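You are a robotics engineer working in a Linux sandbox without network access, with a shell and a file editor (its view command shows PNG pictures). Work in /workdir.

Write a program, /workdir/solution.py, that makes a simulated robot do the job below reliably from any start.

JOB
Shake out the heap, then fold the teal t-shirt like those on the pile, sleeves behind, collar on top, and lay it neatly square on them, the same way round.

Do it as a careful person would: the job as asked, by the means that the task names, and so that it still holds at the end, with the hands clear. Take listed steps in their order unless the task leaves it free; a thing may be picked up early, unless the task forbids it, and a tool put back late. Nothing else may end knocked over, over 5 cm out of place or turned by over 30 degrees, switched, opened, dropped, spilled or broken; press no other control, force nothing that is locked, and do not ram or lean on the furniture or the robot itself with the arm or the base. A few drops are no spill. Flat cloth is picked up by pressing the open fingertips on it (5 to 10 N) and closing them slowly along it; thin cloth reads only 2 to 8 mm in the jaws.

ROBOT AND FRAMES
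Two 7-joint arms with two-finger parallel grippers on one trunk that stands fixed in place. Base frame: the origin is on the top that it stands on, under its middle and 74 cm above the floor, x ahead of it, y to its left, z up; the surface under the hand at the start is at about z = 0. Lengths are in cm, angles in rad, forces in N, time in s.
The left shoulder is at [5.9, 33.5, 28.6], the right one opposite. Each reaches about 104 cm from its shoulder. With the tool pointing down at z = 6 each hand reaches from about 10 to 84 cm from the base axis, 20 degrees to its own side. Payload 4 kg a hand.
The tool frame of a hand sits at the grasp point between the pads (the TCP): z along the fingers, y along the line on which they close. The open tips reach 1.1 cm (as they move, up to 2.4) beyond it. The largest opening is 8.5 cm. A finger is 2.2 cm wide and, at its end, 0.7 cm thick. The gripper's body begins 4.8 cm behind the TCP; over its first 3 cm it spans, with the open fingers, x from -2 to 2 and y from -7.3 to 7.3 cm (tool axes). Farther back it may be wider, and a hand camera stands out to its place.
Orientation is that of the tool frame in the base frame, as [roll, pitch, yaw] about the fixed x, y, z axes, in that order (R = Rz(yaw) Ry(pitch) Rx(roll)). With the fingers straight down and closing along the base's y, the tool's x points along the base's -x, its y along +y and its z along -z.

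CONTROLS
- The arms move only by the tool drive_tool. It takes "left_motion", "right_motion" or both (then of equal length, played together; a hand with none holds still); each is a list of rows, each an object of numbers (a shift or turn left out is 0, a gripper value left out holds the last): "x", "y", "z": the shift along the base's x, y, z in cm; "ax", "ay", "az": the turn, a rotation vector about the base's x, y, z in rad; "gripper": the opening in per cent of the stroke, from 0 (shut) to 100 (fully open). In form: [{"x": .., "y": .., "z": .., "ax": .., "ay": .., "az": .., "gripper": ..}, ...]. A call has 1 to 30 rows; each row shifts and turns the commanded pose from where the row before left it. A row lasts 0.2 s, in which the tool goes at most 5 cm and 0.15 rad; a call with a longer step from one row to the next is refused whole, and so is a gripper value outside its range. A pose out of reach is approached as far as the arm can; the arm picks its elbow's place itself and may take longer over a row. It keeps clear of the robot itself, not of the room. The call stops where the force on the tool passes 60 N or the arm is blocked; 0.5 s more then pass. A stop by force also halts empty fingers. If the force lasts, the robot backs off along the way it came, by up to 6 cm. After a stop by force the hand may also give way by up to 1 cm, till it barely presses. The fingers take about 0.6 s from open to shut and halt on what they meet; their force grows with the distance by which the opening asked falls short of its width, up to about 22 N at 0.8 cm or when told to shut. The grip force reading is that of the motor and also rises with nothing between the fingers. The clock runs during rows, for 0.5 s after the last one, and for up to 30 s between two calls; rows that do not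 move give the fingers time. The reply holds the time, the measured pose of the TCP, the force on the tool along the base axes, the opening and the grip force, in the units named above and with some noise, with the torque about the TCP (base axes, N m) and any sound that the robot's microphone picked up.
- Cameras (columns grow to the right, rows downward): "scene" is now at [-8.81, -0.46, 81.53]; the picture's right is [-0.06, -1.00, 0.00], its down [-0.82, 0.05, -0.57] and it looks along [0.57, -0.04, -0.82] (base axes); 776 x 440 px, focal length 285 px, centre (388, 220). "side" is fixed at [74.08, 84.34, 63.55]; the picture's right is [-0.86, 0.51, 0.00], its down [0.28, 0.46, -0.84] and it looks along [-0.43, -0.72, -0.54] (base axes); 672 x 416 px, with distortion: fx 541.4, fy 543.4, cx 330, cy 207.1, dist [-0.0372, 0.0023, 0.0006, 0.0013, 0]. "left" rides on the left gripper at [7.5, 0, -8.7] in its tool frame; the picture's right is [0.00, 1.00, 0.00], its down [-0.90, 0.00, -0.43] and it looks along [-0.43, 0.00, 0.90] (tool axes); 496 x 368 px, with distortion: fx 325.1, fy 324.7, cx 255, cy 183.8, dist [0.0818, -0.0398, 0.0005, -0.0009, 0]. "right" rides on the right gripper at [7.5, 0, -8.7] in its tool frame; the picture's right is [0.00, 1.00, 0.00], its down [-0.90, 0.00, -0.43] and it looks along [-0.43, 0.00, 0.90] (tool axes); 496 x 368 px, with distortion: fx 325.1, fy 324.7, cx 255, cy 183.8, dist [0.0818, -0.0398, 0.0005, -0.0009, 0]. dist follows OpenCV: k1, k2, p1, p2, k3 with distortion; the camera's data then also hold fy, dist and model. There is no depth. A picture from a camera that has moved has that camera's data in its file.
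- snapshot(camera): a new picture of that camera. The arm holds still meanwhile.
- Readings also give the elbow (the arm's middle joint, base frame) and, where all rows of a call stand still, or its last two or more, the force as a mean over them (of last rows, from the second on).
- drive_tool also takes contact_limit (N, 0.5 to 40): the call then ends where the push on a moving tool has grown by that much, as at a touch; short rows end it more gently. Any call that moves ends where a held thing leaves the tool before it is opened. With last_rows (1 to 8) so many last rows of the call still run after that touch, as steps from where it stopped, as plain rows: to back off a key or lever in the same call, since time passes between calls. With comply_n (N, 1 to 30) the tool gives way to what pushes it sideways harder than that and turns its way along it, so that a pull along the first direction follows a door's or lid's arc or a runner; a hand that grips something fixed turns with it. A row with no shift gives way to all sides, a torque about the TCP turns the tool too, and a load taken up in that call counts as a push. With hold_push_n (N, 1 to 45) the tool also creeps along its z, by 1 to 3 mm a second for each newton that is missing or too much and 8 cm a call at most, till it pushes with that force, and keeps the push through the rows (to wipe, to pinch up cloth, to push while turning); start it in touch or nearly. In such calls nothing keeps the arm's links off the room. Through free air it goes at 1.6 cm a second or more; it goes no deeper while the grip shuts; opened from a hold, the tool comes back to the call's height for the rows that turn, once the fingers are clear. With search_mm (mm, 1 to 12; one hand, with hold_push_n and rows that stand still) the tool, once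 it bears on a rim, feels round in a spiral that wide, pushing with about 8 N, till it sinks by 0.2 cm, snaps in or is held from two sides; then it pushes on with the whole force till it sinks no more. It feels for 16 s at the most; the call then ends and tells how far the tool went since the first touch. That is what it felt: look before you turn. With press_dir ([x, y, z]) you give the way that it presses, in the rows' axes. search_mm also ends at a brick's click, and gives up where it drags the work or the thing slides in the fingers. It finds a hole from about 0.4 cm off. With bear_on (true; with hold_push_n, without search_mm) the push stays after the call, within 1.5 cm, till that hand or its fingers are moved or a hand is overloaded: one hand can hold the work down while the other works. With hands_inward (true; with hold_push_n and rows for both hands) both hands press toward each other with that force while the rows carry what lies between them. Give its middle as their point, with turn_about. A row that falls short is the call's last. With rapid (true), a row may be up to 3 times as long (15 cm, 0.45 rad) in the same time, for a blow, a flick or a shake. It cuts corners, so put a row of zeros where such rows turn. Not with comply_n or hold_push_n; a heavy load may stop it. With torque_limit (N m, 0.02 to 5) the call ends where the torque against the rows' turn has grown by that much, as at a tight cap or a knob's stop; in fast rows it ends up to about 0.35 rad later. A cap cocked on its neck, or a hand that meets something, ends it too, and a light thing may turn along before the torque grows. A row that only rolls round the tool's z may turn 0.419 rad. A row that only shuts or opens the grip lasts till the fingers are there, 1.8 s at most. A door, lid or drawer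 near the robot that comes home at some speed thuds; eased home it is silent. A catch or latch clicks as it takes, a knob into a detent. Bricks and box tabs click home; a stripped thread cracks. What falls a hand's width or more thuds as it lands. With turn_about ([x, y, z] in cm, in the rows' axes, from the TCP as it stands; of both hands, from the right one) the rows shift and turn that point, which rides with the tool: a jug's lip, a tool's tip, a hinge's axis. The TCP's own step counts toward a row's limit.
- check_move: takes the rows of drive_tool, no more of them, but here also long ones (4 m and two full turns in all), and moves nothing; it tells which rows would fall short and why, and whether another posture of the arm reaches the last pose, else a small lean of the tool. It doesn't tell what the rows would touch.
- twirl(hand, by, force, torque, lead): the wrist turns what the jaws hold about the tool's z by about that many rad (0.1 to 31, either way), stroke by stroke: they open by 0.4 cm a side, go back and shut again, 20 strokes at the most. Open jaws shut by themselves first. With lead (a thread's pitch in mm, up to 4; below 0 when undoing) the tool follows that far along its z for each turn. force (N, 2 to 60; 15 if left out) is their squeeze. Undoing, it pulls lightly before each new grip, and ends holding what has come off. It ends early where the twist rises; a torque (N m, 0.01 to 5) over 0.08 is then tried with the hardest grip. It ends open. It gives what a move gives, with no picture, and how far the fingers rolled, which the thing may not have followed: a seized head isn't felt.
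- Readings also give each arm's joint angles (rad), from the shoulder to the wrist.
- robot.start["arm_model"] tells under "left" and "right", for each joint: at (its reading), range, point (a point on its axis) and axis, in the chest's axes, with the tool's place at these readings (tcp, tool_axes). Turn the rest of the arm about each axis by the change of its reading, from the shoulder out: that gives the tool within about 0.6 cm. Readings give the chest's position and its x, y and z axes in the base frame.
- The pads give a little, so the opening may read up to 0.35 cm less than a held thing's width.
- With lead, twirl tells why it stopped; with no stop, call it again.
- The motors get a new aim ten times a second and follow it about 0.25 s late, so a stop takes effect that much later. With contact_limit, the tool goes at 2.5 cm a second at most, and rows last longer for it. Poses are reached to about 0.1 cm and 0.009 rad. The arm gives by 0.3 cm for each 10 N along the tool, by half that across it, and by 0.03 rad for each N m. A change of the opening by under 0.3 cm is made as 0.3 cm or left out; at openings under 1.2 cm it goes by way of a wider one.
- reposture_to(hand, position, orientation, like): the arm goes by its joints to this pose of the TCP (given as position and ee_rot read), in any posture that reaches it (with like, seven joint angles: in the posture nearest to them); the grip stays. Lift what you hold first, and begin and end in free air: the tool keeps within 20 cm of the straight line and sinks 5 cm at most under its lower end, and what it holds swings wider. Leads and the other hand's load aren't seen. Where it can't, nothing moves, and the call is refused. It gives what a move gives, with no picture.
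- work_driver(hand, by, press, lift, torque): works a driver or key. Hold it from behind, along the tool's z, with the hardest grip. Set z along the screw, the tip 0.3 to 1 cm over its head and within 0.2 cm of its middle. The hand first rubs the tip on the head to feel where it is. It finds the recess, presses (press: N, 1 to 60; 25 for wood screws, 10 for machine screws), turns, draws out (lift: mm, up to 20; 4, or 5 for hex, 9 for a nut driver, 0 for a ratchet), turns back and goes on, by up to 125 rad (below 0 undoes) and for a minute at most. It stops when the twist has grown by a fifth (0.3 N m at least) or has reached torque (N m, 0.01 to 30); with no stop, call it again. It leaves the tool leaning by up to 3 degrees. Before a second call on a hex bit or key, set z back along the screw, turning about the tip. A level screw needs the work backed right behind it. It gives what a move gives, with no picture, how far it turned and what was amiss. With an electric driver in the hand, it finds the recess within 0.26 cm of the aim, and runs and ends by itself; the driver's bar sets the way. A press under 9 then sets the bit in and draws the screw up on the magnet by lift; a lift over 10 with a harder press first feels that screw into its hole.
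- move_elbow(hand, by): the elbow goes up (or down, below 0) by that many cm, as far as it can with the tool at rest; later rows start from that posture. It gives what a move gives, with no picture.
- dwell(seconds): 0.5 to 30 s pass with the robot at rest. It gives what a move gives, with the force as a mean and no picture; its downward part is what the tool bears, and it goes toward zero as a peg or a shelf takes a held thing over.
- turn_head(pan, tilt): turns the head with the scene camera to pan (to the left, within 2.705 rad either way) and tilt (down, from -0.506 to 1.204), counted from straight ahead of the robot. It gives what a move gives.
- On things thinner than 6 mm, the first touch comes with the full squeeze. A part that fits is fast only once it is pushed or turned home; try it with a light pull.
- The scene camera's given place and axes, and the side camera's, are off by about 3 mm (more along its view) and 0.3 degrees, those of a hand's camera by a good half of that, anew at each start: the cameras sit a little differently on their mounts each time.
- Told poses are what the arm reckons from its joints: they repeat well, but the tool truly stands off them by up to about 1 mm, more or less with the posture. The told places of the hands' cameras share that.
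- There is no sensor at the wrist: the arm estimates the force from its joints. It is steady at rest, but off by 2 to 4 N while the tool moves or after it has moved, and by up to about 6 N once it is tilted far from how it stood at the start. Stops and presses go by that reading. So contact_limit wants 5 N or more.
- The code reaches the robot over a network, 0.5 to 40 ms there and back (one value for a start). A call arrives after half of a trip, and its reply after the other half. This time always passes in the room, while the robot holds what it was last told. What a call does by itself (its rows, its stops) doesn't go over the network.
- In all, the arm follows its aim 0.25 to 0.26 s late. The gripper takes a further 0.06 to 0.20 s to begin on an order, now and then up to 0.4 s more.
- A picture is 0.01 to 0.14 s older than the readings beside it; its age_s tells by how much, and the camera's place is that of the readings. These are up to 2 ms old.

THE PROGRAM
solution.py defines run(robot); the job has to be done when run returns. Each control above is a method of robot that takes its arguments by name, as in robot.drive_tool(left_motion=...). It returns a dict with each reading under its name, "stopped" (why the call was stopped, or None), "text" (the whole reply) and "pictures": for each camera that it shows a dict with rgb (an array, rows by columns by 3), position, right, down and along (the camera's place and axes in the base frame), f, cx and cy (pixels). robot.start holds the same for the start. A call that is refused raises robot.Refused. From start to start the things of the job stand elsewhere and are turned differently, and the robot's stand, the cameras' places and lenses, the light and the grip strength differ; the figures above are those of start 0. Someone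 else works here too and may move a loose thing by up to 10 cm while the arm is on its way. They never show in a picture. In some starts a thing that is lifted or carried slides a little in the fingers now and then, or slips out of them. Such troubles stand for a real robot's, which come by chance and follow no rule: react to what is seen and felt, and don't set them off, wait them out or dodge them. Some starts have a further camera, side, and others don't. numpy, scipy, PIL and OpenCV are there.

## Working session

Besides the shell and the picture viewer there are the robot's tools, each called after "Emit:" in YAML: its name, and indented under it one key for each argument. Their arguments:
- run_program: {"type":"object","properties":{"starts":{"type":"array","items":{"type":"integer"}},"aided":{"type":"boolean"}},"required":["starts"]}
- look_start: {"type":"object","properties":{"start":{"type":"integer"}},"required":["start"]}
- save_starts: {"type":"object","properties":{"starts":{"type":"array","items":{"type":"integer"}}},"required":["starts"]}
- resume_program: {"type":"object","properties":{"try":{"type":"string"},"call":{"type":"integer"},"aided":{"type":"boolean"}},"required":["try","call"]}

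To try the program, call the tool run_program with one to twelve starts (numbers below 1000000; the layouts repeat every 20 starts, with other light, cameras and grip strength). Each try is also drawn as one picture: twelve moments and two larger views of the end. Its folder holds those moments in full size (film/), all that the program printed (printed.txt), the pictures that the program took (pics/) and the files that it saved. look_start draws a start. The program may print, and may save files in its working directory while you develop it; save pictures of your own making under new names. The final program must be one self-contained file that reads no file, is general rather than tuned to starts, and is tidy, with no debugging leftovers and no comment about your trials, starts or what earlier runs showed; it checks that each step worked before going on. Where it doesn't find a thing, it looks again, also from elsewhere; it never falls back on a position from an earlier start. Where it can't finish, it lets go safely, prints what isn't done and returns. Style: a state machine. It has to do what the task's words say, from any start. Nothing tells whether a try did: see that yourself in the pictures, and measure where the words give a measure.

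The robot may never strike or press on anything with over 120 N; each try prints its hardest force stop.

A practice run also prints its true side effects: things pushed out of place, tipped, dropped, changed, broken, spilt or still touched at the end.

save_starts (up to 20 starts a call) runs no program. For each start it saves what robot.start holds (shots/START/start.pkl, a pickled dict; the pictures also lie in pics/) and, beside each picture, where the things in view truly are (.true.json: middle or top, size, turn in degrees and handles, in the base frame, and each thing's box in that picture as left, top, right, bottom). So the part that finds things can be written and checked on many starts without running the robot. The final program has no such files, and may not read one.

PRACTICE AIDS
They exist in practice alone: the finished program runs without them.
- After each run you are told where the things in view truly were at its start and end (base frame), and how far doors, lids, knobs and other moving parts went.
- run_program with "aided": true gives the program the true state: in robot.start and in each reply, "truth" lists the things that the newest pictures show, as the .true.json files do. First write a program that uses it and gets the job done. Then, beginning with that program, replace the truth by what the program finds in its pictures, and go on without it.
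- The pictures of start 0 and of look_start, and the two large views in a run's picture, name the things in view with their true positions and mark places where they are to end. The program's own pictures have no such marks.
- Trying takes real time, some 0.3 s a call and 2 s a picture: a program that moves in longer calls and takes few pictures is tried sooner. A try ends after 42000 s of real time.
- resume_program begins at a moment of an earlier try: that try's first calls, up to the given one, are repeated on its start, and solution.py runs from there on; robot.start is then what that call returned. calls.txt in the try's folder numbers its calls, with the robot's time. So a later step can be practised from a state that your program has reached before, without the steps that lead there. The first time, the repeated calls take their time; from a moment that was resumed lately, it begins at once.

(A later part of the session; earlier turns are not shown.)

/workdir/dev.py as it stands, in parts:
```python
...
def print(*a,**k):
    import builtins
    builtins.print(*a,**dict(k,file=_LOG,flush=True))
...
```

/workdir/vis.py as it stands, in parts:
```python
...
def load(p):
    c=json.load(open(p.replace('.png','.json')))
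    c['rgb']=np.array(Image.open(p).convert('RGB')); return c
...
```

```bash
cd /workdir && cat dev.py mk.sh setvar.py && cat mock.py && cat lg.py fs.py vs.py
```

```text
# ================= DEV =================
import time as _t, pickle as _pk, traceback as _tb
_LOG=open('log.txt','w'); _T0=_t.time(); _TRUTH={}
def L(*a): print(*a,file=_LOG,flush=True)
def R1(x): return np.round(np.asarray(x,float),1).tolist()
class Proxy:
    def __init__(s,r): s.r=r; s.start=r.start; s.Refused=r.Refused; s.n=0
    def __getattr__(s,name):
        def call(**k):
            a=getattr(s.r,name)(**k); s.n+=1
            for t in a.get('truth',[]) or []:
                if t.get('name')=='teal t-shirt': _TRUTH.update(t)
            if name=='snapshot':
                p=a['pictures'][k['camera']]; _pk.dump(dict(a,pictures={k['camera']:p},T=dict(_TRUTH)),open(f"snap_{s.n:03d}_{k['camera']}.pkl",'wb'))
                L(f"  {s.n} snap {k['camera']}", *( [_TRUTH['own_corners'],'neck',_TRUTH['neck'],'open',_TRUTH['lies_open'],'top',_TRUTH['top_z']] if _TRUTH else []))
            elif 'clock' in a:
                rows=len(k.get('left_motion') or k.get('right_motion') or [])
                L(f"  {s.n} {_t.time()-_T0:.0f}s clk {a['clock']:.1f} {name[:5]} {rows} {[x[:6] for x in k if 'motion' not in x]}",*[f"{h[0]}{R1(a[h+'_position'])} w{a[h+'_grip_width']} F{R1(a[h+'_force'])} q3={a[h+'_joint angles'][2]:.1f} q7={a[h+'_joint angles'][6]:.1f}" for h in HANDS],a['stopped'] or '')
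                extra=[l for l in a.get('text','').split('\n') if l and not l.startswith(('clock','left_','right_','chest','head','left joints','right joints'))]
                if extra and not a['stopped']: L('      TEXT',extra)
            return a
        return call
def _wrap(cls,name,before=None,after=None):
    f=getattr(cls,name)
    def g(s,*a,**k):
        if before: before(s,*a)
        r=f(s,*a,**k)
        if after: after(s,r,*a)
        return r
    g.__name__=name; setattr(cls,name,g)
_N=[0]
def _save(job,tag):
    _N[0]+=1
    _pk.dump(dict(colour=(job.view.colour-1).astype(np.uint8),seen=job.view.seen,shirt=job.shirt,T=dict(_TRUTH),hist=list(job.history),call=job.robot.n),open(f'view_{_N[0]:02d}_{tag}.pkl','wb'))
for _n in ('survey','inspect','shake','stretch','spread','smooth','fold_first_side','fold_second_side','fold_half','stack','check_stack','let_go'):
    _wrap(Job,_n,before=lambda s,n=_n:L('STATE',n))
_wrap(Job,'see_shirt',after=lambda s,r,*a:(_save(s,s.history[-1]),L('  shirt area',round(area(s.shirt)),'long',R1(longest_way(s.shirt)[1])) if r else None))
_wrap(Job,'measure_pile',after=lambda s,p,*a:L('  pile',R1(p.middle),'collar',R1(np.degrees(wrap(p.collar))),R1(p.size),'top',R1(p.top),'emblem',R1(turned(p.emblem-p.middle,-p.collar))))
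def _kp(f): return np.array([f.locate(on_side(p,s),[0,1])[0] for p in (HEM,CUFF) for s in (1,-1)])
def _err(f):
    if not _TRUTH: return 0
    T=np.array(_TRUTH['own_corners'])[:,:2]; K=_kp(f)
    return min(length(K-T).max(),length(K[[1,0,3,2]]-T).max(),length(K[[1,0,2,3]]-T).max(),length(K[[0,1,3,2]]-T).max())
_wrap(Matcher,'fit',after=lambda s,r,*a:L('  fits',[f'c{f.cost:.2f} o{f.overlap:.2f} e{_err(f):.0f}' for f in r[:4]],R1(r[0].frame.middle),R1(np.degrees(wrap(r[0].frame.neck)))))
_LAY={}
_wrap(Planner,'two_hand_lay',after=lambda s,r,*a:_LAY.update({id(r[1]):(r[1],R1(r[0]),R1(a[0][0].middle[r[2]]),R1(np.degrees(a[0][0].neck[r[2]])))}))
_wrap(Job,'lay',before=lambda s,p,*a:L('  lay',*_LAY[id(p)][1:]))
_wrap(Job,'hang',before=lambda s,p,*a:L('  hang ease',R1(ease(p))))
_wrap(Planner,'flat_lay',after=lambda s,r,hold,now,h,side:L('  first',h[0],'side',side,R1(r[0])) if now is _JOB[0].arms.pose else None)
def _shape(s,r,*a):
    hs=np.arange(2.,44,6); L('  sides',R1(r.reach(0,1,hs)),R1(r.reach(0,-1,hs)),'ends',R1(r.ends([-9,-6,0,6,9])),'frame',R1(r.frame.middle),R1(np.degrees(r.frame.neck)))
_wrap(Job,'look_down',after=_shape)
def _flat(s,r,S):
    hem,sh=S.ends([-13,-7,0,7,13])[0],S.ends([-9,-7,7,9])[1]
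    L('  flat?',bool(r),'w',R1(S.widths().min()),'hem',R1(np.ptp(hem)),R1(sh-np.median(hem)),'cr',R1(100*creased(s.view,filled(S.frame.to_table(PANEL))&s.shirt)),'m',R1(list(s.planner.folding_margins(S.frame))))
_wrap(Job,'lies_flat',after=_flat)
_JOB=[]
_en=emblem_near
def emblem_near(view,place,radius):
    r=_en(view,place,radius)
    if radius==12.0 and (r is None or length(r-place)>0.6): L('  emblem off',None if r is None else R1(r-place))
    return r
_unw=Arms.unwound
def _unwound(s,paths):
    if _JOB[0].history[-1] not in ('inspect','stretch'): L('  ease',R1(ease(paths)))
    return _unw(s,paths)
Arms.unwound=_unwound
_pic=Arms.picture
_move=Arms.move
def _mv(s,*legs,**k):
    r=_move(s,*legs,**k)
    if FILM and any(LEAST_HOLD<s.opening(h)<2 for h in HANDS) and 'contact_limit' not in k:
        for c in ('side','scene'):
            if c in s.robot.start['pictures']: s.robot.r.snapshot(camera=c); s.robot.n+=1
    return r
Arms.move=_mv
FILM=True
VARIANTS={(48, 57, 28, 37, 4, 27): {'way': 'K', 'split': 1}, (38, 45, 35, 38, 1, 29): {'way': 'K', 'split': 0, 'side_relax': 3.5, 'side_drag': 6.0}, (51, 56, 29, 37, 4, 32): {'way': 'K', 'split': 1, 'sweep': 3.0, 'half_floor': 0.8, 'side_drag': 3.0}, (48, 45, 35, 38, 1, 28): {'way': 'K', 'split': 0, 'pack_tilt': 0.4, 'side_relax': 3.5, 'side_drag': 3.0}, (48, 56, 26, 37, 4, 33): {'way': 'K', 'split': 1, 'pack_opening': 62, 'pack_inset': 1.5, 'side_drag': 6.0}, (44, 43, 26, 38, -2, 30): {'way': 'K', 'split': 0, 'half_opening': 50, 'half_inset': 1.3, 'lift': 11.0}, (46, 54, 27, 37, 5, 30): {'way': 'F', 'split': 1, 'lift': 14.0}, (46, 43, 28, 38, 2, 29): {'way': 'F', 'split': 0, 'lift': 14.0, 'side_relax': 3.5, 'side_drag': 6.0, 'pack_tilt': 0.4}, (38, 47, 32, 38, -2, 28): {'way': 'F', 'split': 1, 'lift': 25.0, 'side_drag':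 3.0}, (43, 45, 32, 38, 3, 34): {'way': 'F', 'split': 0, 'lift': 25.0, 'side_relax': 3.5, 'side_drag': 3.0}, (44, 51, 28, 37, 5, 31): {'way': 'F', 'split': 1, 'lift': 25.0, 'pack_opening': 62, 'pack_inset': 1.5, 'side_drag': 6.0}, (39, 37, 35, 38, 1, 29): {'way': 'K', 'split': 0, 'sweep': 6.5, 'half_floor': 1.8}}
MOST_SECONDS=500; REAL=6800
_ins=Job.inspect
def inspect(s):
    r=_ins(s)
    if _t.time()-_T0>REAL-1200 and s.face==DOWN and r.__name__ in('smooth','spread'):
        flat=s.matcher.fit(s.shirt,s.view.seen,True)[0]; S=Shape(s.shirt,flat.frame,TORSO)
        if flat.overlap>0.86 and min(s.planner.folding_margins(S.frame))>-4: s.frame=S.frame; L('  DEV: late, fold now'); r=s.fold_first_side
    if _t.time()-_T0>REAL and r.__name__!='fold_first_side': raise GiveUp('real time')
    return r
Job.inspect=inspect
_pinch=Arms.pinch; _BAD=[0]
def _pn(s,*a,**k):
    try: return _pinch(s,*a,**k)
    except Setback:
        _BAD[0]+=1
        if _BAD[0]>=2 and TUNE['split']: TUNE['split']=0; L('  DEV: split off')
        raise
Arms.pinch=_pn
def print(*a,**k):
    import builtins
    builtins.print(*a,**dict(k,file=_LOG,flush=True))
def run(robot):
    v=VARIANTS.get(tuple(round(x) for x in robot.start['left_position']+robot.start['right_position']),{}); TUNE.update(v); L('VARIANT',v)
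    job=Job(Proxy(robot)); _JOB.append(job); job.history+=globals().get('PRE',[]); job.face=int(__import__('os').environ.get('FACE',0)); TUNE.update(eval(__import__('os').environ.get('TUNE','{}')))
    try: job.run()
    except GiveUp as e: L('GIVEUP',e)
    except Exception: L(_tb.format_exc())
    job.arms.settle(HANDS); L('END',' '.join(job.history))
#!/bin/sh
# ./mk.sh [dev file]  -> solution.py
cat src/*.py $1 > solution.py
import pickle,sys,re
def setvar(V):
    T={}
    for i,v in V.items():
        s=pickle.load(open(f'shots/{i}/start.pkl','rb')); T[tuple(round(x) for x in s['left_position']+s['right_position'])]=v
    assert len(T)==len(V)
    s=open('dev.py').read(); s=re.sub(r'(?m)^VARIANTS=.*$',lambda m:'VARIANTS='+repr(T),s); open('dev.py','w').write(s)
import pickle,sys,os,json,runpy,numpy as np,cv2
sys.path.insert(0,'/workdir')
from kin import *
import vis
from scipy.spatial import Delaunay
HALF=np.array([[17,0],[17,26.5],[20.6,25.2],[27.5,33],[16.3,41.8],[6.5,45.5],[2.5,44]]); PAT=np.r_[HALF,HALF[::-1]*[-1,1]]
FLAT=eval(os.environ.get('FLAT','None'))
class Cloth:
    def __init__(s,c,seed,FLAT=None):
        rim=np.concatenate([np.linspace(a,b,int(np.linalg.norm(b-a)/2)+1,endpoint=False) for a,b in zip(PAT,np.roll(PAT,-1,0))])
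        ins=lambda p:cv2.pointPolygonTest(PAT.astype(np.float32),(float(p[0]),float(p[1])),True)
        g=[(u+(j%2),v) for j,v in enumerate(np.arange(0,46,1.75)) for u in np.arange(-28,28,2.)]
        s.uv=np.r_[rim,[p for p in g if ins(p)>1.0]]; t=Delaunay(s.uv).simplices; s.t=np.array([k for k in t if ins(s.uv[k].mean(0))>0.05])
        e=np.unique(np.sort(np.r_[s.t[:,:2],s.t[:,1:],s.t[:,::2]],1),axis=0); D=np.linalg.norm(s.uv[:,None]-s.uv,axis=2)
        b=np.argwhere(np.triu((D>3.2)&(D<3.7))); s.e=np.r_[e,b]; s.k=np.r_[np.ones(len(e)),np.full(len(b),0.004)]; s.l=D[s.e[:,0],s.e[:,1]]; s.D=D
        r=np.random.RandomState(seed); s.x=np.c_[s.uv-[0,23],np.full(len(s.uv),.3)]
        for i in range(0 if FLAT else 4):
            a=r.rand()*6.28; n=np.array([np.cos(a),np.sin(a),0]); s.x-=np.r_[s.x.mean(0)[:2],0]; d=s.x@n-r.rand()*4; m=d>0; s.x[m]-=2*d[m,None]*n; s.x[m,2]+=.01
        s.x[:,:2]+=c[:2]-s.x[:,:2].mean(0)
        if FLAT: a=np.radians(FLAT[2]-90); s.x[:,:2]=(s.uv-[0,23])@np.array([[np.cos(a),np.sin(a)],[-np.sin(a),np.cos(a)]])+FLAT[:2]
        s.v=np.zeros_like(s.x); s.held={}; s.order=r.rand(len(s.x))*0; s.time=0
        import scipy.sparse as sp
        n=len(s.e); s.G=sp.csr_matrix((np.r_[np.ones(n),-np.ones(n)],(np.r_[np.arange(n),np.arange(n)],np.r_[s.e[:,0],s.e[:,1]]))); s.GT=s.G.T.tocsr()
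    def step(s,tips0,tips1,floor):
        if not s.held and np.abs(s.v).max()<1: return
        N=100; dt=.2/N
        for i in range(N):
            s.v[:,2]-=981*dt; s.v*=0.992; p=s.x+s.v*dt
            for it in range(3):
                for h,(idx,off) in s.held.items(): p[idx]=tips0[h][0]+(tips1[h][0]-tips0[h][0])*(i+1)/N+off@tips1[h][1].T
                d=s.G@p; L=np.sqrt((d*d).sum(1))+1e-9; p-=s.GT@(d*(s.k*(L-s.l)/L*0.25)[:,None])
            fl=floor(p); pen=fl-p[:,2]; m=(pen>0)&(s.x[:,2]>fl-1); dxy=(p-s.x)[m,:2]; n=np.linalg.norm(dxy,axis=1)+1e-9
            p[m,:2]-=dxy*np.minimum(1,0.9*pen[m]/n)[:,None]; p[m,2]=fl[m]
            s.v=(p-s.x)/dt; s.x=p
        s.time+=.2; s.order[s.x[:,2]>floor(s.x)+.7]=s.time
class R:
    class Refused(Exception): pass
    def __init__(s,i,seed):
        s.start=pickle.load(open(f'/workdir/shots/{i}/start.pkl','rb')); T=json.load(open(f'/workdir/shots/{i}/pics/000_scene.true.json'))['things']
        s.s=dict(s.start,text=''); s.arm={h:Arm(s.start['arm_model'][h],np.array(s.start['chest position'])) for h in('left','right')}
        s.c=Cloth(np.array(T[0]['centre']),seed); s.pc=np.array(T[1]['centre'][:2]); s.pa=np.radians(T[1]['yaw']+90); s.cams=s.start['pictures']; s.n=0
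        s.table=np.array([[81,-7],[23,-63],[-65,26],[-7,82.]]) if i==6 else np.array([[83,10],[-5,-78],[-65,-18],[23,70.]])
        s.turn_head(0,1); s.ax=np.array([[np.cos(s.pa),np.sin(s.pa)],[-np.sin(s.pa),np.cos(s.pa)]])
    def floor(s,p):
        q=np.abs((p[:,:2]-s.pc)@s.ax.T); return np.where((q[:,0]<12.2)&(q[:,1]<10.7),5.2,0.3)
    def pose(s,h): return np.array(s.s[h+'_position']),Rot.from_euler('xyz',s.s[h+'_ee_rot']).as_matrix()
    def tips(s): return {h:(s.pose(h)[0]+2.4*s.pose(h)[1][:,2],s.pose(h)[1]) for h in('left','right')}
    def drive_tool(s,left_motion=None,right_motion=None,rapid=False,contact_limit=None,hold_push_n=None,**k):
        M={h:m for h,m in(('left',left_motion),('right',right_motion)) if m}; n=len(next(iter(M.values()))); assert n<=30 and all(len(m)==n for m in M.values()); s.s['stopped']=None
        json.dumps(M)
        for i in range(n):
            t0=s.tips()
            for h,rows in M.items():
                r=rows[i]; p,Rm=s.pose(h); q=np.array(s.s[h+'_joint angles'])
                d=np.array([r.get(a,0) for a in 'xyz']); w=np.array([r.get('a'+a,0) for a in 'xyz'])
                assert np.linalg.norm(d)<=(15 if rapid else 5) and np.linalg.norm(w)<=(.45 if rapid else .15)
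                p=p+d; Rm=rotv(w)@Rm
                if hold_push_n: p[2]=(s.floor(p[None])[0]+0.1)-2.4*Rm[2,2]
                q0=q.copy(); q0[2]=0; q,e=s.arm[h].ik(p,Rm,q,q0=q0)
                if e>0.02: print('IK short',s.n,h,p.round(1),round(e,2),q.round(2))
                s.s[h+'_position']=p.tolist(); s.s[h+'_ee_rot']=Rot.from_matrix(Rm).as_euler('xyz').tolist(); s.s[h+'_joint angles']=q.tolist(); s.s[h+'_elbow']=s.arm[h].fk(q)[2][3].tolist()
                if 'gripper' in r:
                    assert 0<=r['gripper']<=100
                    if r['gripper']==0 and h not in s.c.held and s.s[h+'_grip_width']>0:
                        l=(s.c.x-(p+2.4*Rm[:,2]))@Rm; idx=np.where((np.abs(l[:,0])<1.6)&(np.abs(l[:,1])<2.2)&(np.abs(l[:,2])<2.5))[0]
                        s.s[h+'_grip_width']=0.4 if len(idx) else 0
                        if len(idx):
                            d=s.c.x[idx]-s.c.x.mean(0); far=l[idx,1]*np.sign(l[:,1].mean()); off=np.c_[l[idx,0],np.zeros(len(idx)),-(far.max()-far)*0.8-0.3]; s.c.held[h]=(idx,off)
                    elif r['gripper']>0: s.c.held.pop(h,None); s.s[h+'_grip_width']=r['gripper']*.085
            s.c.step(t0,s.tips(),s.floor); s.s['clock']+=.2
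            if contact_limit and len(s.c.held)==2:
                a,b=[v[0] for v in s.c.held.values()]
                if (np.linalg.norm(s.c.x[a][:,None]-s.c.x[b],axis=2)-s.c.D[np.ix_(a,b)]).max()>1: s.s['stopped']='contact'; break
        for i in range(2): s.c.step(s.tips(),s.tips(),s.floor)
        s.s['clock']+=.5; s.n+=1; return dict(s.s)
    def snapshot(s,camera):
        c=dict(s.cams[camera]); s.n+=1; s.k=getattr(s,'k',0)+1
        if FLAT and s.k==5: s.c=Cloth(np.zeros(3),0,FLAT)
        if camera in('left','right'):
            p,Rm=s.pose(camera); c.update(position=p+Rm@[7.5,0,-8.7],right=Rm@[0,1,0],down=Rm@[-.902,0,-.432],along=Rm@[-.432,0,.902])
        im=np.zeros_like(c['rgb']); im[:]=(150,60,50)
        def poly(P,col):
            u,v=vis.project(dict(c,dist=None) if len(P)>30 else c,P)
            if u.min()>-9e3: cv2.fillPoly(im,[(np.c_[u,v]*16).astype(np.int32)],col,shift=4)
        T=np.concatenate([np.linspace(a,b,10) for a,b in zip(s.table,np.roll(s.table,-1,0))]); T[:,0]=np.maximum(T[:,0],-20); T=np.c_[T,np.zeros(len(T))]
        u,v=vis.project(dict(c,dist=None),T); k=u>-9e3; cv2.fillConvexPoly(im,cv2.convexHull(np.c_[u,v][k].astype(np.int32)),(140,160,158))
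        box=np.array([[1,1],[1,-1],[-1,-1],[-1,1.]]); W=lambda q,z:np.c_[s.pc+q@s.ax,np.full(len(q),z)]
        poly(W(box*[14.2,11.5],.8),(200,155,100))
        for z in np.arange(1,5,.5): poly(W(box*[12.2,10.7],z),(30,120,128))
        a=np.linspace(0,6.28,20); poly(W(np.c_[np.cos(a),np.sin(a)]*4-[3.4,0],4.6),(225,200,40))
        X=s.c.x[s.c.t]; U=s.c.uv[s.c.t]; nrm=np.cross(X[:,1]-X[:,0],X[:,2]-X[:,0]); sg=np.sign(np.cross(np.c_[U[:,1]-U[:,0],np.zeros(len(U))],np.c_[U[:,2]-U[:,0],np.zeros(len(U))])[:,2])
        front=(nrm*(c['position']-X[:,0])).sum(1)*sg<0; u,v=vis.project(c,X); ord_=np.argsort(X[:,:,2].mean(1).round(0)+1e-4*s.c.order[s.c.t].mean(1))
        for k in ord_:
            if u[k].min()>-9e3: cv2.fillConvexPoly(im,(np.c_[u[k],v[k]]*16).astype(np.int32),(225,200,40) if front[k] and np.linalg.norm(U[k].mean(0)-[0,30])<4 else ((35,135,140) if front[k] else (28,115,122)),shift=4)
        c['rgb']=im; vis.save(f'pics/{s.n:03d}_{camera}.png',im); a={}; a['pictures']={camera:c}
        K=lambda p:s.c.x[np.argmin(np.linalg.norm(s.c.uv-p,axis=1))].round(1).tolist()
        a['truth']=[dict(name='teal t-shirt',own_corners=[K(p) for p in([17,0],[-17,0],[27.5,33],[-27.5,33])],neck=K([0,44]),lies_open=0,top_z=0)]; return a
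    def turn_head(s,pan,tilt):
        c=dict(s.cams['scene']); f=np.array([np.cos(pan),np.sin(pan),0]); z=np.array([0,0,1.])
        c.update(position=np.array([-9.1,0,81.2]),right=np.cross(f,z),along=f*np.cos(tilt)-z*np.sin(tilt),down=-f*np.sin(tilt)-z*np.cos(tilt)); s.cams=dict(s.cams,scene=c); s.n+=1; return dict(s.s)
    def reposture_to(s,hand,position,orientation,like):
        q,e=s.arm[hand].ik(np.array(position),Rot.from_euler('xyz',orientation).as_matrix(),np.array(like)); print('reposture',hand,q.round(2),round(e,3))
        s.s[hand+'_position']=list(position); s.s[hand+'_ee_rot']=list(orientation); s.s[hand+'_joint angles']=q.tolist(); s.s[hand+'_elbow']=s.arm[hand].fk(q)[2][3].tolist(); s.s['clock']+=2; s.n+=1; return dict(s.s)
    def dwell(s,seconds): return dict(s.s)
if __name__=='__main__':
    d=f'/workdir/runs/mock_{sys.argv[1]}_{sys.argv[2]}'; os.system(f'rm -rf {d}; mkdir -p {d}/pics'); os.chdir(d)
    runpy.run_path('/workdir/solution.py',init_globals=dict(PRE=['shake'] if FLAT else []))['run'](R(int(sys.argv[1]),int(sys.argv[2])))
import sys,re
# lg.py run [level] [from] [to]: 0 = states and notes, 1 = + moves compact
d=sys.argv[1]; lv=int(sys.argv[2]) if len(sys.argv)>2 else 0
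a,b=(int(sys.argv[3]),int(sys.argv[4])) if len(sys.argv)>3 else (0,9999)
n=0; out=[]
for l in open(f'runs/{d}/log.txt'):
    l=l.rstrip(); m=re.match(r'  (\d+) ',l)
    if m: n=int(m[1])
    if not a<=n<=b: continue
    if m:
        if ' snap ' in l:
            if lv>=2: out.append(l)
            continue
        if lv<1:
            if not re.search(r'q7=\S+ ?$',l): out.append('  STOP '+str(n)+' '+l.split('q7=')[-1][4:90])
            continue
        l=re.sub(r' \d+s clk','',l); l=re.sub(r"[\[\]',]",'',l); l=re.sub(r'(w\d+\.\d\d)\d+',r'\1',l); l=l.replace(' F0.0 0.0 0.0','').replace('drive ','')
        if lv<2: l=re.sub(r' q3=\S+ q7=\S+','',l)
    if l.startswith('STATE'): l=f'{n} {l[6:].upper()}'
    if 'TEXT' in l: l=l[:160]
    out.append(l)
print('\n'.join(out) if lv else re.sub(r'\n  +',' | ','\n'.join(out)))
import sys,glob,pickle,re
from vis import *
# fs.py batch starts scale : overhead hand-camera pictures during folding, one row per start (laid flat, cropped round the shirt)
rows=[]; sc=float(sys.argv[3])
for i in sys.argv[2].split(','):
    d=f'runs/{sys.argv[1]}_start{i}'; st=None; ims=[]; pile=None
    for l in open(d+'/log.txt'):
        if l.startswith('STATE'): st=l.split()[1]
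        m=re.match(r'  pile \[(\S+), (\S+)\] collar (\S+) \S+ \S+ top (\S+)',l)
        if m and pile is None: pile=[float(x) for x in m.groups()]
        m=re.match(r'  (\d+) snap (left|right)',l)
        if m and st in sys.argv[4].split(','):
            a=pickle.load(open(f'{d}/snap_{int(m[1]):03d}_{m[2]}.pkl','rb')); c=a['pictures'][m[2]]
            if c['along'][2]>-0.97: continue
            T=a['T']; K=np.array(T['own_corners']); N=np.array(T['neck'])
            if st=='check_stack': mid=np.array(pile[:2]); ang=np.radians(pile[2]); z=6.5; R=19
            elif st=='stack': mid=np.array(T.get('middle',T.get('centre'))[:2]); ang=np.radians(pile[2]); z=1.2; R=19
            else: mid=(K[:2,:2].mean(0)+N[:2])/2; w=N[:2]-K[:2,:2].mean(0); ang=np.arctan2(w[1],w[0]); z=.6; R=28
            S=int(56*sc); V,U=np.meshgrid(np.linspace(R,-R,S),np.linspace(R,-R,S),indexing='ij'); e=np.array([np.cos(ang),np.sin(ang)]); f=np.array([-e[1],e[0]])
            P=mid+V[...,None]*e+U[...,None]*f; u,v=project(c,np.concatenate([P,np.full((S,S,1),z)],-1))
            im=cv2.remap(c['rgb'],u.astype(np.float32),v.astype(np.float32),cv2.INTER_CUBIC); im=np.clip(im*(140/max(np.median(im[S//3:2*S//3,S//3:2*S//3,1]),70)),0,255).astype(np.uint8)
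            for k,p in enumerate(list(K)+[N]):
                q=p[:2]-mid; cv2.circle(im,(int((R-q@f)/2/R*S),int((R-q@e)/2/R*S)),3,[(255,0,0),(255,0,0),(255,0,255),(255,0,255),(255,255,0)][k],-1)
            if st=='check_stack':
                g=lambda x:int((R+x)/2/R*S); cv2.rectangle(im,(g(-10.4),g(-11.6)),(g(10.4),g(11.6)),(255,255,255),1)
            cv2.putText(im,f"s{i} c{m[1]} {st.replace('fold_','')}",(2,12),0,0.45,(255,255,0),1); ims.append(im)
    rows+=ims
save('v/a.png',sheet(rows,int(sys.argv[5]))); print(len(rows))
import sys,glob,pickle
from vis import *
# vs.py batch starts(all or 1,2) after-states ncols scale : views that follow given states
ims=[]
ds=sorted(glob.glob(f'runs/{sys.argv[1]}_start*'),key=lambda d:int(d.split('start')[1]))
if sys.argv[2]!='all': ds=[d for d in ds if d.split('start')[1] in sys.argv[2].split(',')]
for d in ds:
    for f in sorted(glob.glob(f'{d}/view_*.pkl')):
        v=pickle.load(open(f,'rb')); h=[x for x in v['hist'] if x!='let_go']
        if h[-2] not in sys.argv[3].split(','): continue
        im=v['colour'].astype(np.float32); 
        if v['shirt'] is not None: im*=min(150/np.median(im[v['shirt']][:,1]),1.8)
        im=np.clip(im,0,255).astype(np.uint8); im[~v['seen']]//=3
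        if v['T']:
            for k,p in enumerate(v['T']['own_corners']+[v['T']['neck']]):
                cv2.circle(im,(int((p[1]+75)*4),int((p[0]+15)*4)),3,[(255,0,0),(255,0,0),(255,0,255),(255,0,255),(255,255,0)][k],-1)
        im=np.ascontiguousarray(im[60:360,150:450][::-1,::-1]); sc=float(sys.argv[5])
        im=cv2.resize(im,None,fx=sc,fy=sc,interpolation=cv2.INTER_AREA if sc<1 else cv2.INTER_CUBIC)
        cv2.putText(im,f"s{d.split('start')[1]} #{f.split('view_')[1][:2]} {h[-2][:9]}{'!' if v['hist'][-2]=='let_go' else ''} c{v['call']} {v['T'].get('lies_open','')}",(2,12),0,0.42,(255,255,0),1); ims.append(im)
save('v/a.png',sheet(ims,int(sys.argv[4]))); print(len(ims))
```

```bash
cd /workdir && python lg.py 013_start11 | cut -c1-420 && python fs.py 013 9,11 6 fold_first_side,fold_second_side,fold_half,stack,check_stack 5 && cat t7.py t3.py
```

```text
VARIANT {'way': 'F', 'split': 1, 'lift': 25.0, 'pack_opening': 62, 'pack_inset': 1.5, 'side_drag': 6.0}
0 SURVEY | pile [29.5, 40.3] collar -55.0 [22.9, 20.5] top 4.4 emblem [-2.7, 0.6]
8 INSPECT | shirt area 353 long 25.6
11 SHAKE
shake: the right hand holds no cloth
14 LET_GO
15 INSPECT | shirt area 354 long 25.6
18 SHAKE | DEV: split off
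shake: the left hand holds no cloth
21 LET_GO
22 INSPECT | shirt area 354 long 25.6
25 SHAKE
34 INSPECT | shirt area 604 long 49.9
37 STRETCH | hang ease 4.2 | STOP 43 stopped in row 11 (left hand): the force on the tool changed by as much as was asked;  | lay -0.5 [37.0, 17.0] 120.0
53 INSPECT | shirt area 1298 long 53.7 | fits ['c5.38 o0.76 e7', 'c6.09 o0.73 e44'] [38.6, 7.1] 123.0 | fits ['c0.62 o0.93 e7', 'c0.78 o0.92 e7', 'c2.66 o0.84 e45', 'c3.15 o0.82 e36'] [38.2, 8.7] 119.2
56 SMOOTH | hang ease 5.3 | STOP 62 stopped in row 11 (left hand): the force on the tool changed by as much as was asked;  | first l side 1 -1.2 | first l side -1 -6.4 | lay -1.2 [41.0, 1.0] 135.0
73 INSPECT | shirt area 1695 long 55.8 | fits ['c1.57 o0.90 e9', 'c4.53 o0.80 e46'] [39.3, 0.6] 138.2 | fits ['c0.81 o0.93 e8', 'c0.88 o0.92 e11', 'c1.07 o0.92 e9', 'c1.31 o0.91 e12'] [38.8, 0.0] 142.7 | flat? True w 35.1 hem 1.2 [45.2, 45.6, 46.8, 45.8] cr 0.1 m [5.7, 6.6, 0.5, 1.3, 10.8]
76 FOLD_FIRST_SIDE | shirt area 1679 long 55.6 | sides [17.8, 17.5, 17.4, 17.6, 17.8, 21.2, 23.9] [-17.3, -17.6, -17.5, -17.5, -17.4, -21.2, -21.5] ends [[-0.3, -0.3, -0.4, -0.8, -1.0], [44.4, 45.2, 45.0, 46.5, 45.4]] frame [39.2, 0.4] 139.1 | ease 6.7
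84 FOLD_SECOND_SIDE | shirt area 1328 long 51.8 | sides [11.6, 11.5, 11.2, 11.1, 11.0, 10.7, 10.4] [-16.4, -16.7, -16.8, -16.8, -16.8, -20.8, -21.0] ends [[-0.8, -1.0, -1.4, -2.2, -2.5], [44.0, 45.1, 44.8, 45.6, 45.3]] frame [39.2, 0.4] 139.1 | ease 6.2
92 FOLD_HALF | shirt area 930 long 50.5 | sides [9.9, 10.1, 10.1, 10.1, 9.9, 9.7, 9.4] [-9.4, -10.1, -10.1, -10.1, -9.9, -9.5, -9.5] ends [[-1.4, -1.8, -1.6, -2.3, -2.5], [44.4, 45.5, 44.8, 46.4, 45.1]] frame [39.5, 0.7] 138.5 | ease 0.7
100 STACK | shirt area 480 long 29.5 | sides [0.0, 0.0, 0.0, 0.0, 10.4, 10.2, 10.0] [0.0, 0.0, 0.0, 0.0, -10.1, -10.2, -9.9] ends [[22.2, 22.2, 22.1, 22.3, 22.5], [45.4, 45.9, 45.8, 46.7, 45.4]] frame [39.7, 1.0] 138.0 | ease 1.4
116 CHECK_STACK
END survey inspect shake let_go inspect shake let_go inspect shake inspect stretch inspect smooth inspect fold_first_side fold_second_side fold_half stack check_stack
10
from t3 import *
import pickle,glob
def load_job(run,n,layout):
    v=pickle.load(open(glob.glob(f'runs/{run}/view_{n:02d}*')[0],'rb'))
    J=Job.__new__(Job); J.planner,J.pile=planner(layout); J.shirt=v['shirt']; J.matcher=M
    J.view=View([],0); J.view.seen=v['seen']; J.view.colour=v['colour']+1.; J.arms=Arms.__new__(Arms); return J,v
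M=Matcher()
if __name__=='__main__':
    J,v=load_job('mock_3_1',2,3); J.face=1
    flat=M.fit(J.shirt,v['seen'],True)[0]; fit=min([flat]+M.fit(J.shirt,v['seen'],False),key=lambda f:f.cost)
    print(fit.overlap,fit.frame.middle,np.degrees(fit.frame.neck),fit.fold,[ (J.corner(fit,p,6.5),fit.cover(p),fit.beyond_fold(p)) for p in (HEM,-HEM)], v['T']['own_corners'])
    print(J.plan_hang(fit,BY_HEM))
import runpy,json,sys,numpy as np,os,time
os.system('./mk.sh'); globals().update({k:v for k,v in runpy.run_path('solution.py').items() if not k.startswith('__')})
def planner(i):
    T=json.load(open(f'shots/{i}/pics/000_scene.true.json'))['things']
    pile=Pile(np.array(T[1]['centre'][:2]),np.radians(T[1]['yaw']+90),np.array([22.9,20.4]),4.3,None)
    table=np.array([[81,-7],[23,-63],[-65,26],[-7,82.]]) if i==6 else np.array([[83,10],[-5,-78],[-65,-18],[23,70.]])
    return Planner(filled(table),pile),pile
if __name__=='__main__':
  for i in (3,0):
    t=time.time(); P,pile=planner(i); print('start',i,round(time.time()-t,1),'s',len(P.flat_merit),'best flat',P.flat_merit.max().round(1))
    for first in HANDS:
        for side in (1,-1):
            out=[]
            for hl in (90,-90):
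                for hr in (90,-90):
                    now={'left':reaching('left',poses((44,16),56,np.radians(hl))),'right':reaching('right',poses((44,-16),56,np.radians(hr)))}
                    m,paths,b=P.two_hand_lay(P.flats,spreading_tracks(side),P.flat_merit,first,now)
                    out.append(f'{m:5.1f} {np.degrees(P.flats.neck[b]):3.0f} {P.flats.middle[b]}')
            print(first,side,' | '.join(out))
```

View /workdir/v/a.png

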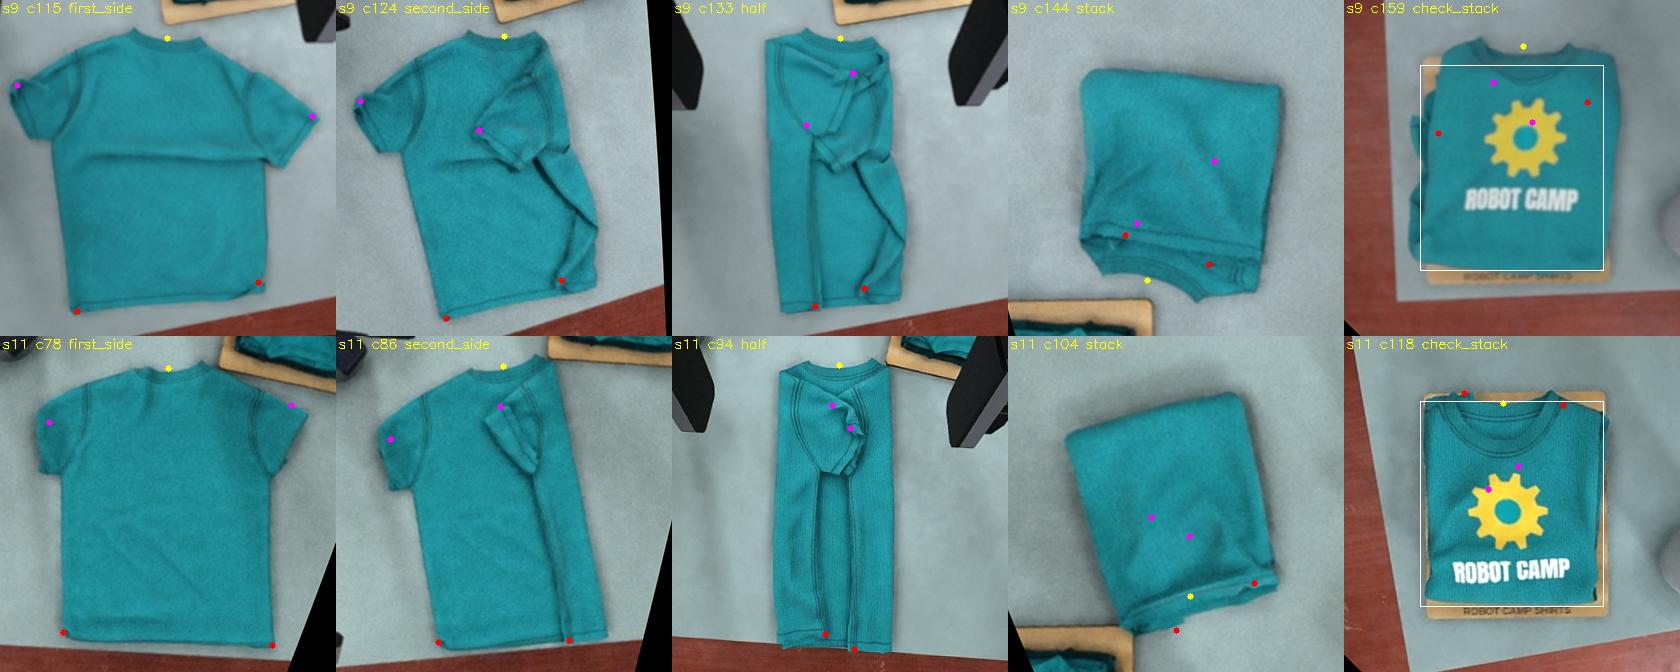

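```bash
cd /workdir && for i in 0 1 2 3 4 5 6 7 8 9 10 11; do [ -d runs/013_start$i ] && { echo -n "s$i: "; grep '^END' runs/013_start$i/log.txt | sed 's/ inspect//g; s/fold_//g; s/let_go/!/g; s/smooth/H/g; s/spread/S/g; s/survey//; s/END//' | cut -c1-220; grep -h 'flat?' runs/013_start$i/log.txt | sed 's/^ */     /' | cut -c1-120; }; done; ls runs | grep 013
```

```text
s0:   shake shake stretch S H ! first_side second_side half stack check_stack
     flat? False w 34.3 hem 2.0 [42.7, 44.0, 44.3, 43.5] cr 6.0 m [1.9, 7.6, -2.7, 1.2, 0.3]
     flat? False w 34.3 hem 2.0 [42.7, 43.9, 44.3, 43.5] cr 6.3 m [2.3, 7.9, -2.4, 1.2, 0.3]
s1:   shake shake stretch S H first_side second_side half stack check_stack
     flat? False w 30.7 hem 4.1 [44.8, 45.4, 43.2, 43.0] cr 3.2 m [6.7, 9.1, -0.1, 1.2, 0.7]
     flat? True w 34.0 hem 1.4 [46.1, 47.0, 45.8, 44.1] cr 0.2 m [5.1, 4.5, 0.1, 1.2, 11.6]
s2:   shake shake stretch H shake stretch shake ! S first_side second_side !
     flat? False w 28.0 hem 5.6 [45.7, 46.4, 46.3, 45.5] cr 1.7 m [4.3, 10.4, 3.5, 1.2, 2.4]
s3:   shake shake stretch H ! ! ! ! ! ! ! ! ! ! ! ! ! ! ! ! ! ! ! ! ! ! ! ! ! ! ! ! ! ! !
s4:   shake ! shake ! shake stretch H shake ! shake stretch S
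     flat? False w 31.5 hem 1.2 [44.8, 46.0, 46.4, 45.5] cr 3.1 m [8.9, -4.4, -8.3, 1.2, 2.1]
     flat? False w 31.7 hem 1.4 [44.7, 45.8, 45.9, 45.3] cr 2.9 m [8.9, -4.4, -8.6, 1.2, 2.1]
s5:   shake stretch H first_side second_side half stack check_stack
     flat? True w 34.1 hem 0.3 [46.1, 47.0, 45.3, 44.4] cr 1.1 m [7.8, 4.0, -0.4, 1.3, 12.8]
s7:   shake shake stretch ! shake stretch H S first_side second_side half !
     flat? False w 34.8 hem 0.2 [41.2, 47.2, 47.1, 45.7] cr 0.4 m [1.3, 3.7, -3.5, 1.2, 11.5]
s8:   shake shake ! shake shake ! shake shake stretch shake ! shake stretch
s9:   shake shake ! shake stretch H S first_side second_side half stack check_stack
     flat? False w 33.0 hem 0.3 [44.1, 44.7, 43.6, 43.1] cr 2.2 m [5.9, 5.2, 2.0, 1.3, 12.2]
s10:   shake stretch H H H S first_side !
     flat? False w 34.3 hem 0.9 [41.5, 42.3, 42.9, 41.8] cr 0.0 m [9.4, 8.4, -0.0, 1.2, 12.7]
     flat? False w 34.5 hem 0.6 [40.6, 41.4, 41.6, 40.6] cr 0.0 m [7.6, 6.1, 2.7, 1.3, 12.5]
     flat? False w 34.0 hem 1.8 [40.4, 41.0, 41.6, 40.7] cr 0.1 m [8.7, 8.2, 0.9, 1.2, 12.7]
     flat? False w 33.8 hem 4.1 [44.3, 44.0, 45.3, 44.5] cr 1.7 m [-0.2, -0.3, -2.9, 4.3, 9.6]
s11:   shake ! shake ! shake stretch H first_side second_side half stack check_stack
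     flat? True w 35.1 hem 1.2 [45.2, 45.6, 46.8, 45.8] cr 0.1 m [5.7, 6.6, 0.5, 1.3, 10.8]
013_start0
013_start1
013_start10
013_start11
013_start12
013_start2
013_start3
013_start4
013_start5
013_start7
013_start8
013_start9
```

```bash
cd /workdir && python vs.py 013 all smooth,spread 8 0.72
```

```text
21
```

View /workdir/v/a.png

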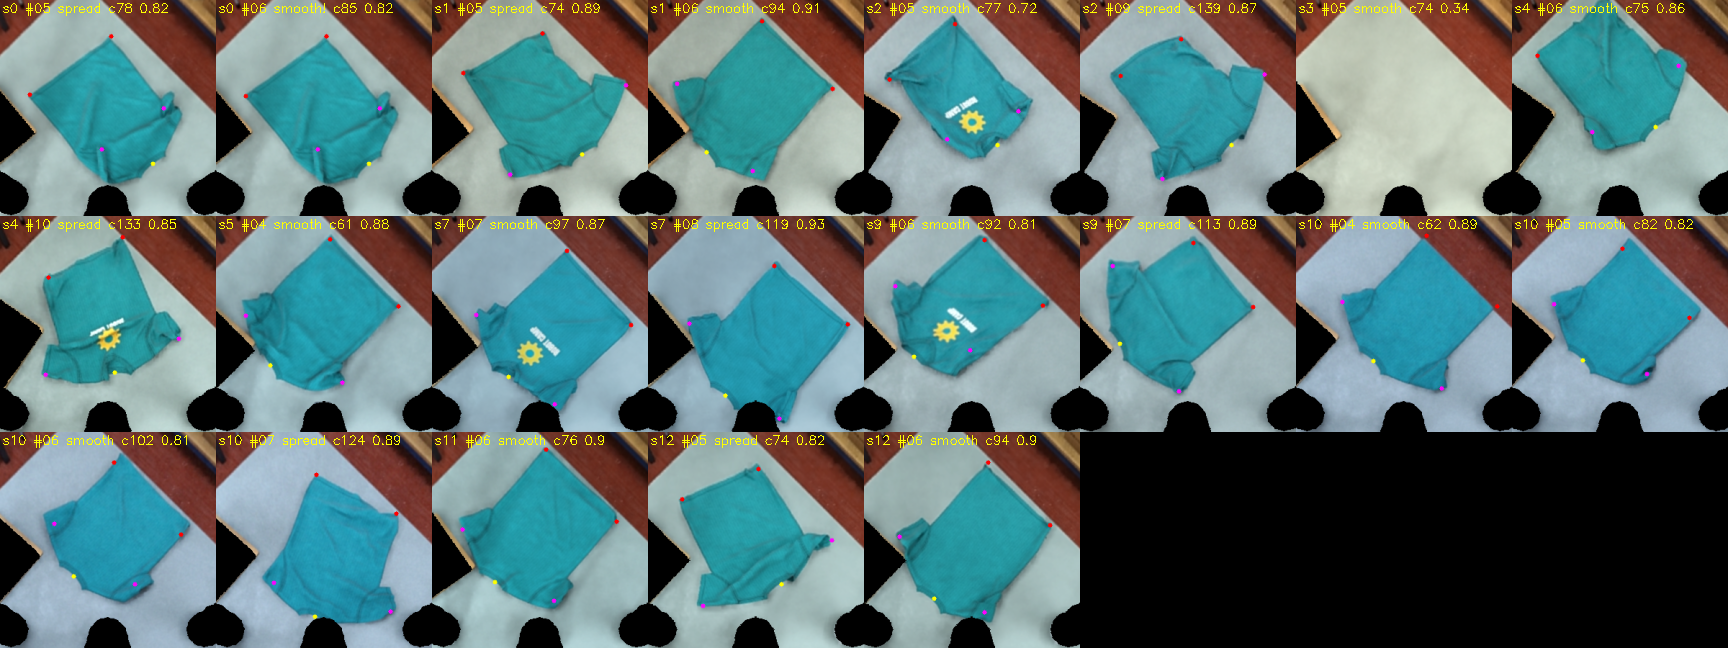

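```bash
cd /workdir && grep -n -A4 '^TUNE' src_013/e_plan.py; grep -h '^VARIANT' runs/010_start*/log.txt | sort | uniq -c; grep -n "def side_fold_tracks" -A12 src_013/e_plan.py; grep -h "TEXT" runs/013_start*/log.txt | sed 's/[0-9.-]\+/N/g' | cut -c1-200 | sort | uniq -c | sort -rn | head -8; python - <<'E'
import pickle,glob
f=sorted(glob.glob('runs/013_start11/snap_*'))[-1]; a=pickle.load(open(f,'rb')); print(a['truth'])
E
```

```text
7:TUNE = dict(side_opening=42, side_inset=0.6, side_lean=0.0, side_extra=0.0, hem_drag=6.0, side_drag=5.0,
8-            half_opening=42, half_inset=0.8, sweep=5.0, half_floor=1.3, pack_opening=50, pack_inset=0.9, pack_tilt=0.1,
9-            shake=1, press=7.0, split=0, relax=2.5, side_relax=2.5, way="K", lift=14.0)
10-STROKE = 8.5
11-GRIP_SPACING = 7.5           # of the hands from the middle line, where they hold an end of the folded shirt
      1 VARIANT {'smooth': 'hem', 'side_lean': 0.0, 'half_lean': 0.0, 'pile_lean': 0.8, 'relax': 2.5, 'drag': 6.0, 'shake': 0}
      1 VARIANT {'smooth': 'hem', 'side_lean': 0.0, 'half_lean': 0.0, 'pile_lean': 0.8}
      1 VARIANT {'smooth': 'hem', 'side_lean': 0.3, 'side_opening': 34, 'half_lean': 0.6, 'pile_lean': 0.8, 'pack_inset': 2.0, 'pack_opening': 75, 'drag': 1.0, 'wait': 3}
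      1 VARIANT {'smooth': 'hem', 'side_lean': 0.3, 'side_opening': 34, 'half_lean': 0.6, 'pile_lean': 0.8, 'pack_inset': 2.0, 'pack_opening': 75, 'relax': 2.5, 'wait': 0}
      1 VARIANT {'smooth': 'hem', 'side_lean': 0.5, 'half_lean': 0.4, 'pile_lean': 1.0, 'pack_opening': 75, 'pack_tilt': 0.3, 'drag': 6.0, 'press': 9.0}
      1 VARIANT {'smooth': 'hem', 'side_lean': 0.5, 'half_lean': 0.4, 'pile_lean': 1.0, 'pack_opening': 75, 'pack_tilt': 0.3, 'shake': 0}
      1 VARIANT {'smooth': 'hem', 'side_lean': 0.5, 'half_lean': 0.4, 'pile_lean': 1.0, 'pack_opening': 75, 'pack_tilt': 0.3, 'shake': 2, 'press': 6.0}
      1 VARIANT {'smooth': 'pull', 'side_lean': 0.0, 'half_lean': 0.0, 'pile_lean': 0.8, 'press': 9.0, 'wait': 0}
      1 VARIANT {'smooth': 'pull', 'side_lean': 0.0, 'half_lean': 0.0, 'pile_lean': 0.8, 'relax': 2.5, 'press': 6.0}
      1 VARIANT {'smooth': 'pull', 'side_lean': 0.3, 'side_opening': 34, 'half_lean': 0.6, 'pile_lean': 0.8, 'pack_inset': 2.0, 'pack_opening': 75, 'relax': 2.5}
      1 VARIANT {'smooth': 'pull', 'side_lean': 0.5, 'half_lean': 0.4, 'pile_lean': 1.0, 'pack_opening': 75, 'pack_tilt': 0.3, 'shake': 0, 'wait': 3}
      1 VARIANT {'smooth': 'pull', 'side_lean': 0.5, 'half_lean': 0.4, 'pile_lean': 1.0, 'pack_opening': 75, 'pack_tilt': 0.3}
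87:def side_fold_tracks(side, lean, starts=None, creases=(10.2, 10.2)):
88-    """Folds one side, with its sleeve, over onto the back."""
89-    starts = on_side([[16.4, 1.5], [22.0, 35.0]], side) if starts is None else starts
90-    tracks = []
91-    for start, crease, extra in zip(starts, creases, (0.0, TUNE["side_extra"])):
92-        held = side * start[0] - STROKE * TUNE["side_opening"] / 200
93-        tracks.append(with_leaving(arc(start, [side * (2 * crease - held - extra), start[1]], 1.3, np.pi / 2, lean),
94-                                   np.array([-side, 0.0]), TUNE["sweep"], 0.5))
95-    return np.array(tracks)
96-
97-
98-def half_fold_tracks(sign, edges=None, crease=None, spacing=8.7):
99-    """Folds the shoulders down to the hem (sign 1) or the hem up to the shoulders (sign -1)."""
      6       TEXT ["left hand out of reach, approached as far as the arm can: row N (row N: the arm would meet the robot's body; short by N cm and N rad)"]
      2       TEXT ['right hand out of reach, approached as far as the arm can: row N (row N: the arm would meet the other arm; short by N cm and N rad)']
      2       TEXT ['left hand out of reach, approached as far as the arm can: row N (row N: joint N at its end (N is at the shoulder); short by N cm and N rad)']
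      1       TEXT ['left hand out of reach, approached as far as the arm can: row N (row N: the arm would meet the other arm; short by N cm and N rad)', 'right hand out of reach, approached as far as the arm
[{'name': 'teal t-shirt', 'centre': [28.9, 40.5, 6.1], 'corners': [[31.3, 54.5, 6.2], [15.3, 43.7, 7.1], [26.9, 25.5, 5.6], [44.3, 36.1, 5.5]], 'top_z': 8.0, 'own_corners': [[41.1, 33.1, 5.9], [31.1, 27.8, 5.8], [32.6, 40.5, 6.0], [31.4, 36.4, 6.1]], 'lies_open': 0.27, 'neck': [36.8, 31.5, 5.6]}, {'name': 'folded teal t-shirt', 'centre': [29.3, 40.3, 3.9], 'size': [21.5, 24.4, 2.1], 'yaw': -143.0, 'tilt': 0, 'foot_top_z': [2.9, 4.9]}, {'name': 'folded teal t-shirt', 'centre': [28.9, 39.1, 1.8], 'size': [21.5, 24.4, 2.1], 'yaw': -145.0, 'tilt': 0, 'foot_top_z': [0.6, 3.0]}, {'name': 'shirt board', 'centre': [28.8, 40.4, 0.4], 'size': [23.0, 28.5, 0.8], 'yaw': -144.0, 'tilt': 0, 'foot_top_z': [0.0, 0.8]}]
```

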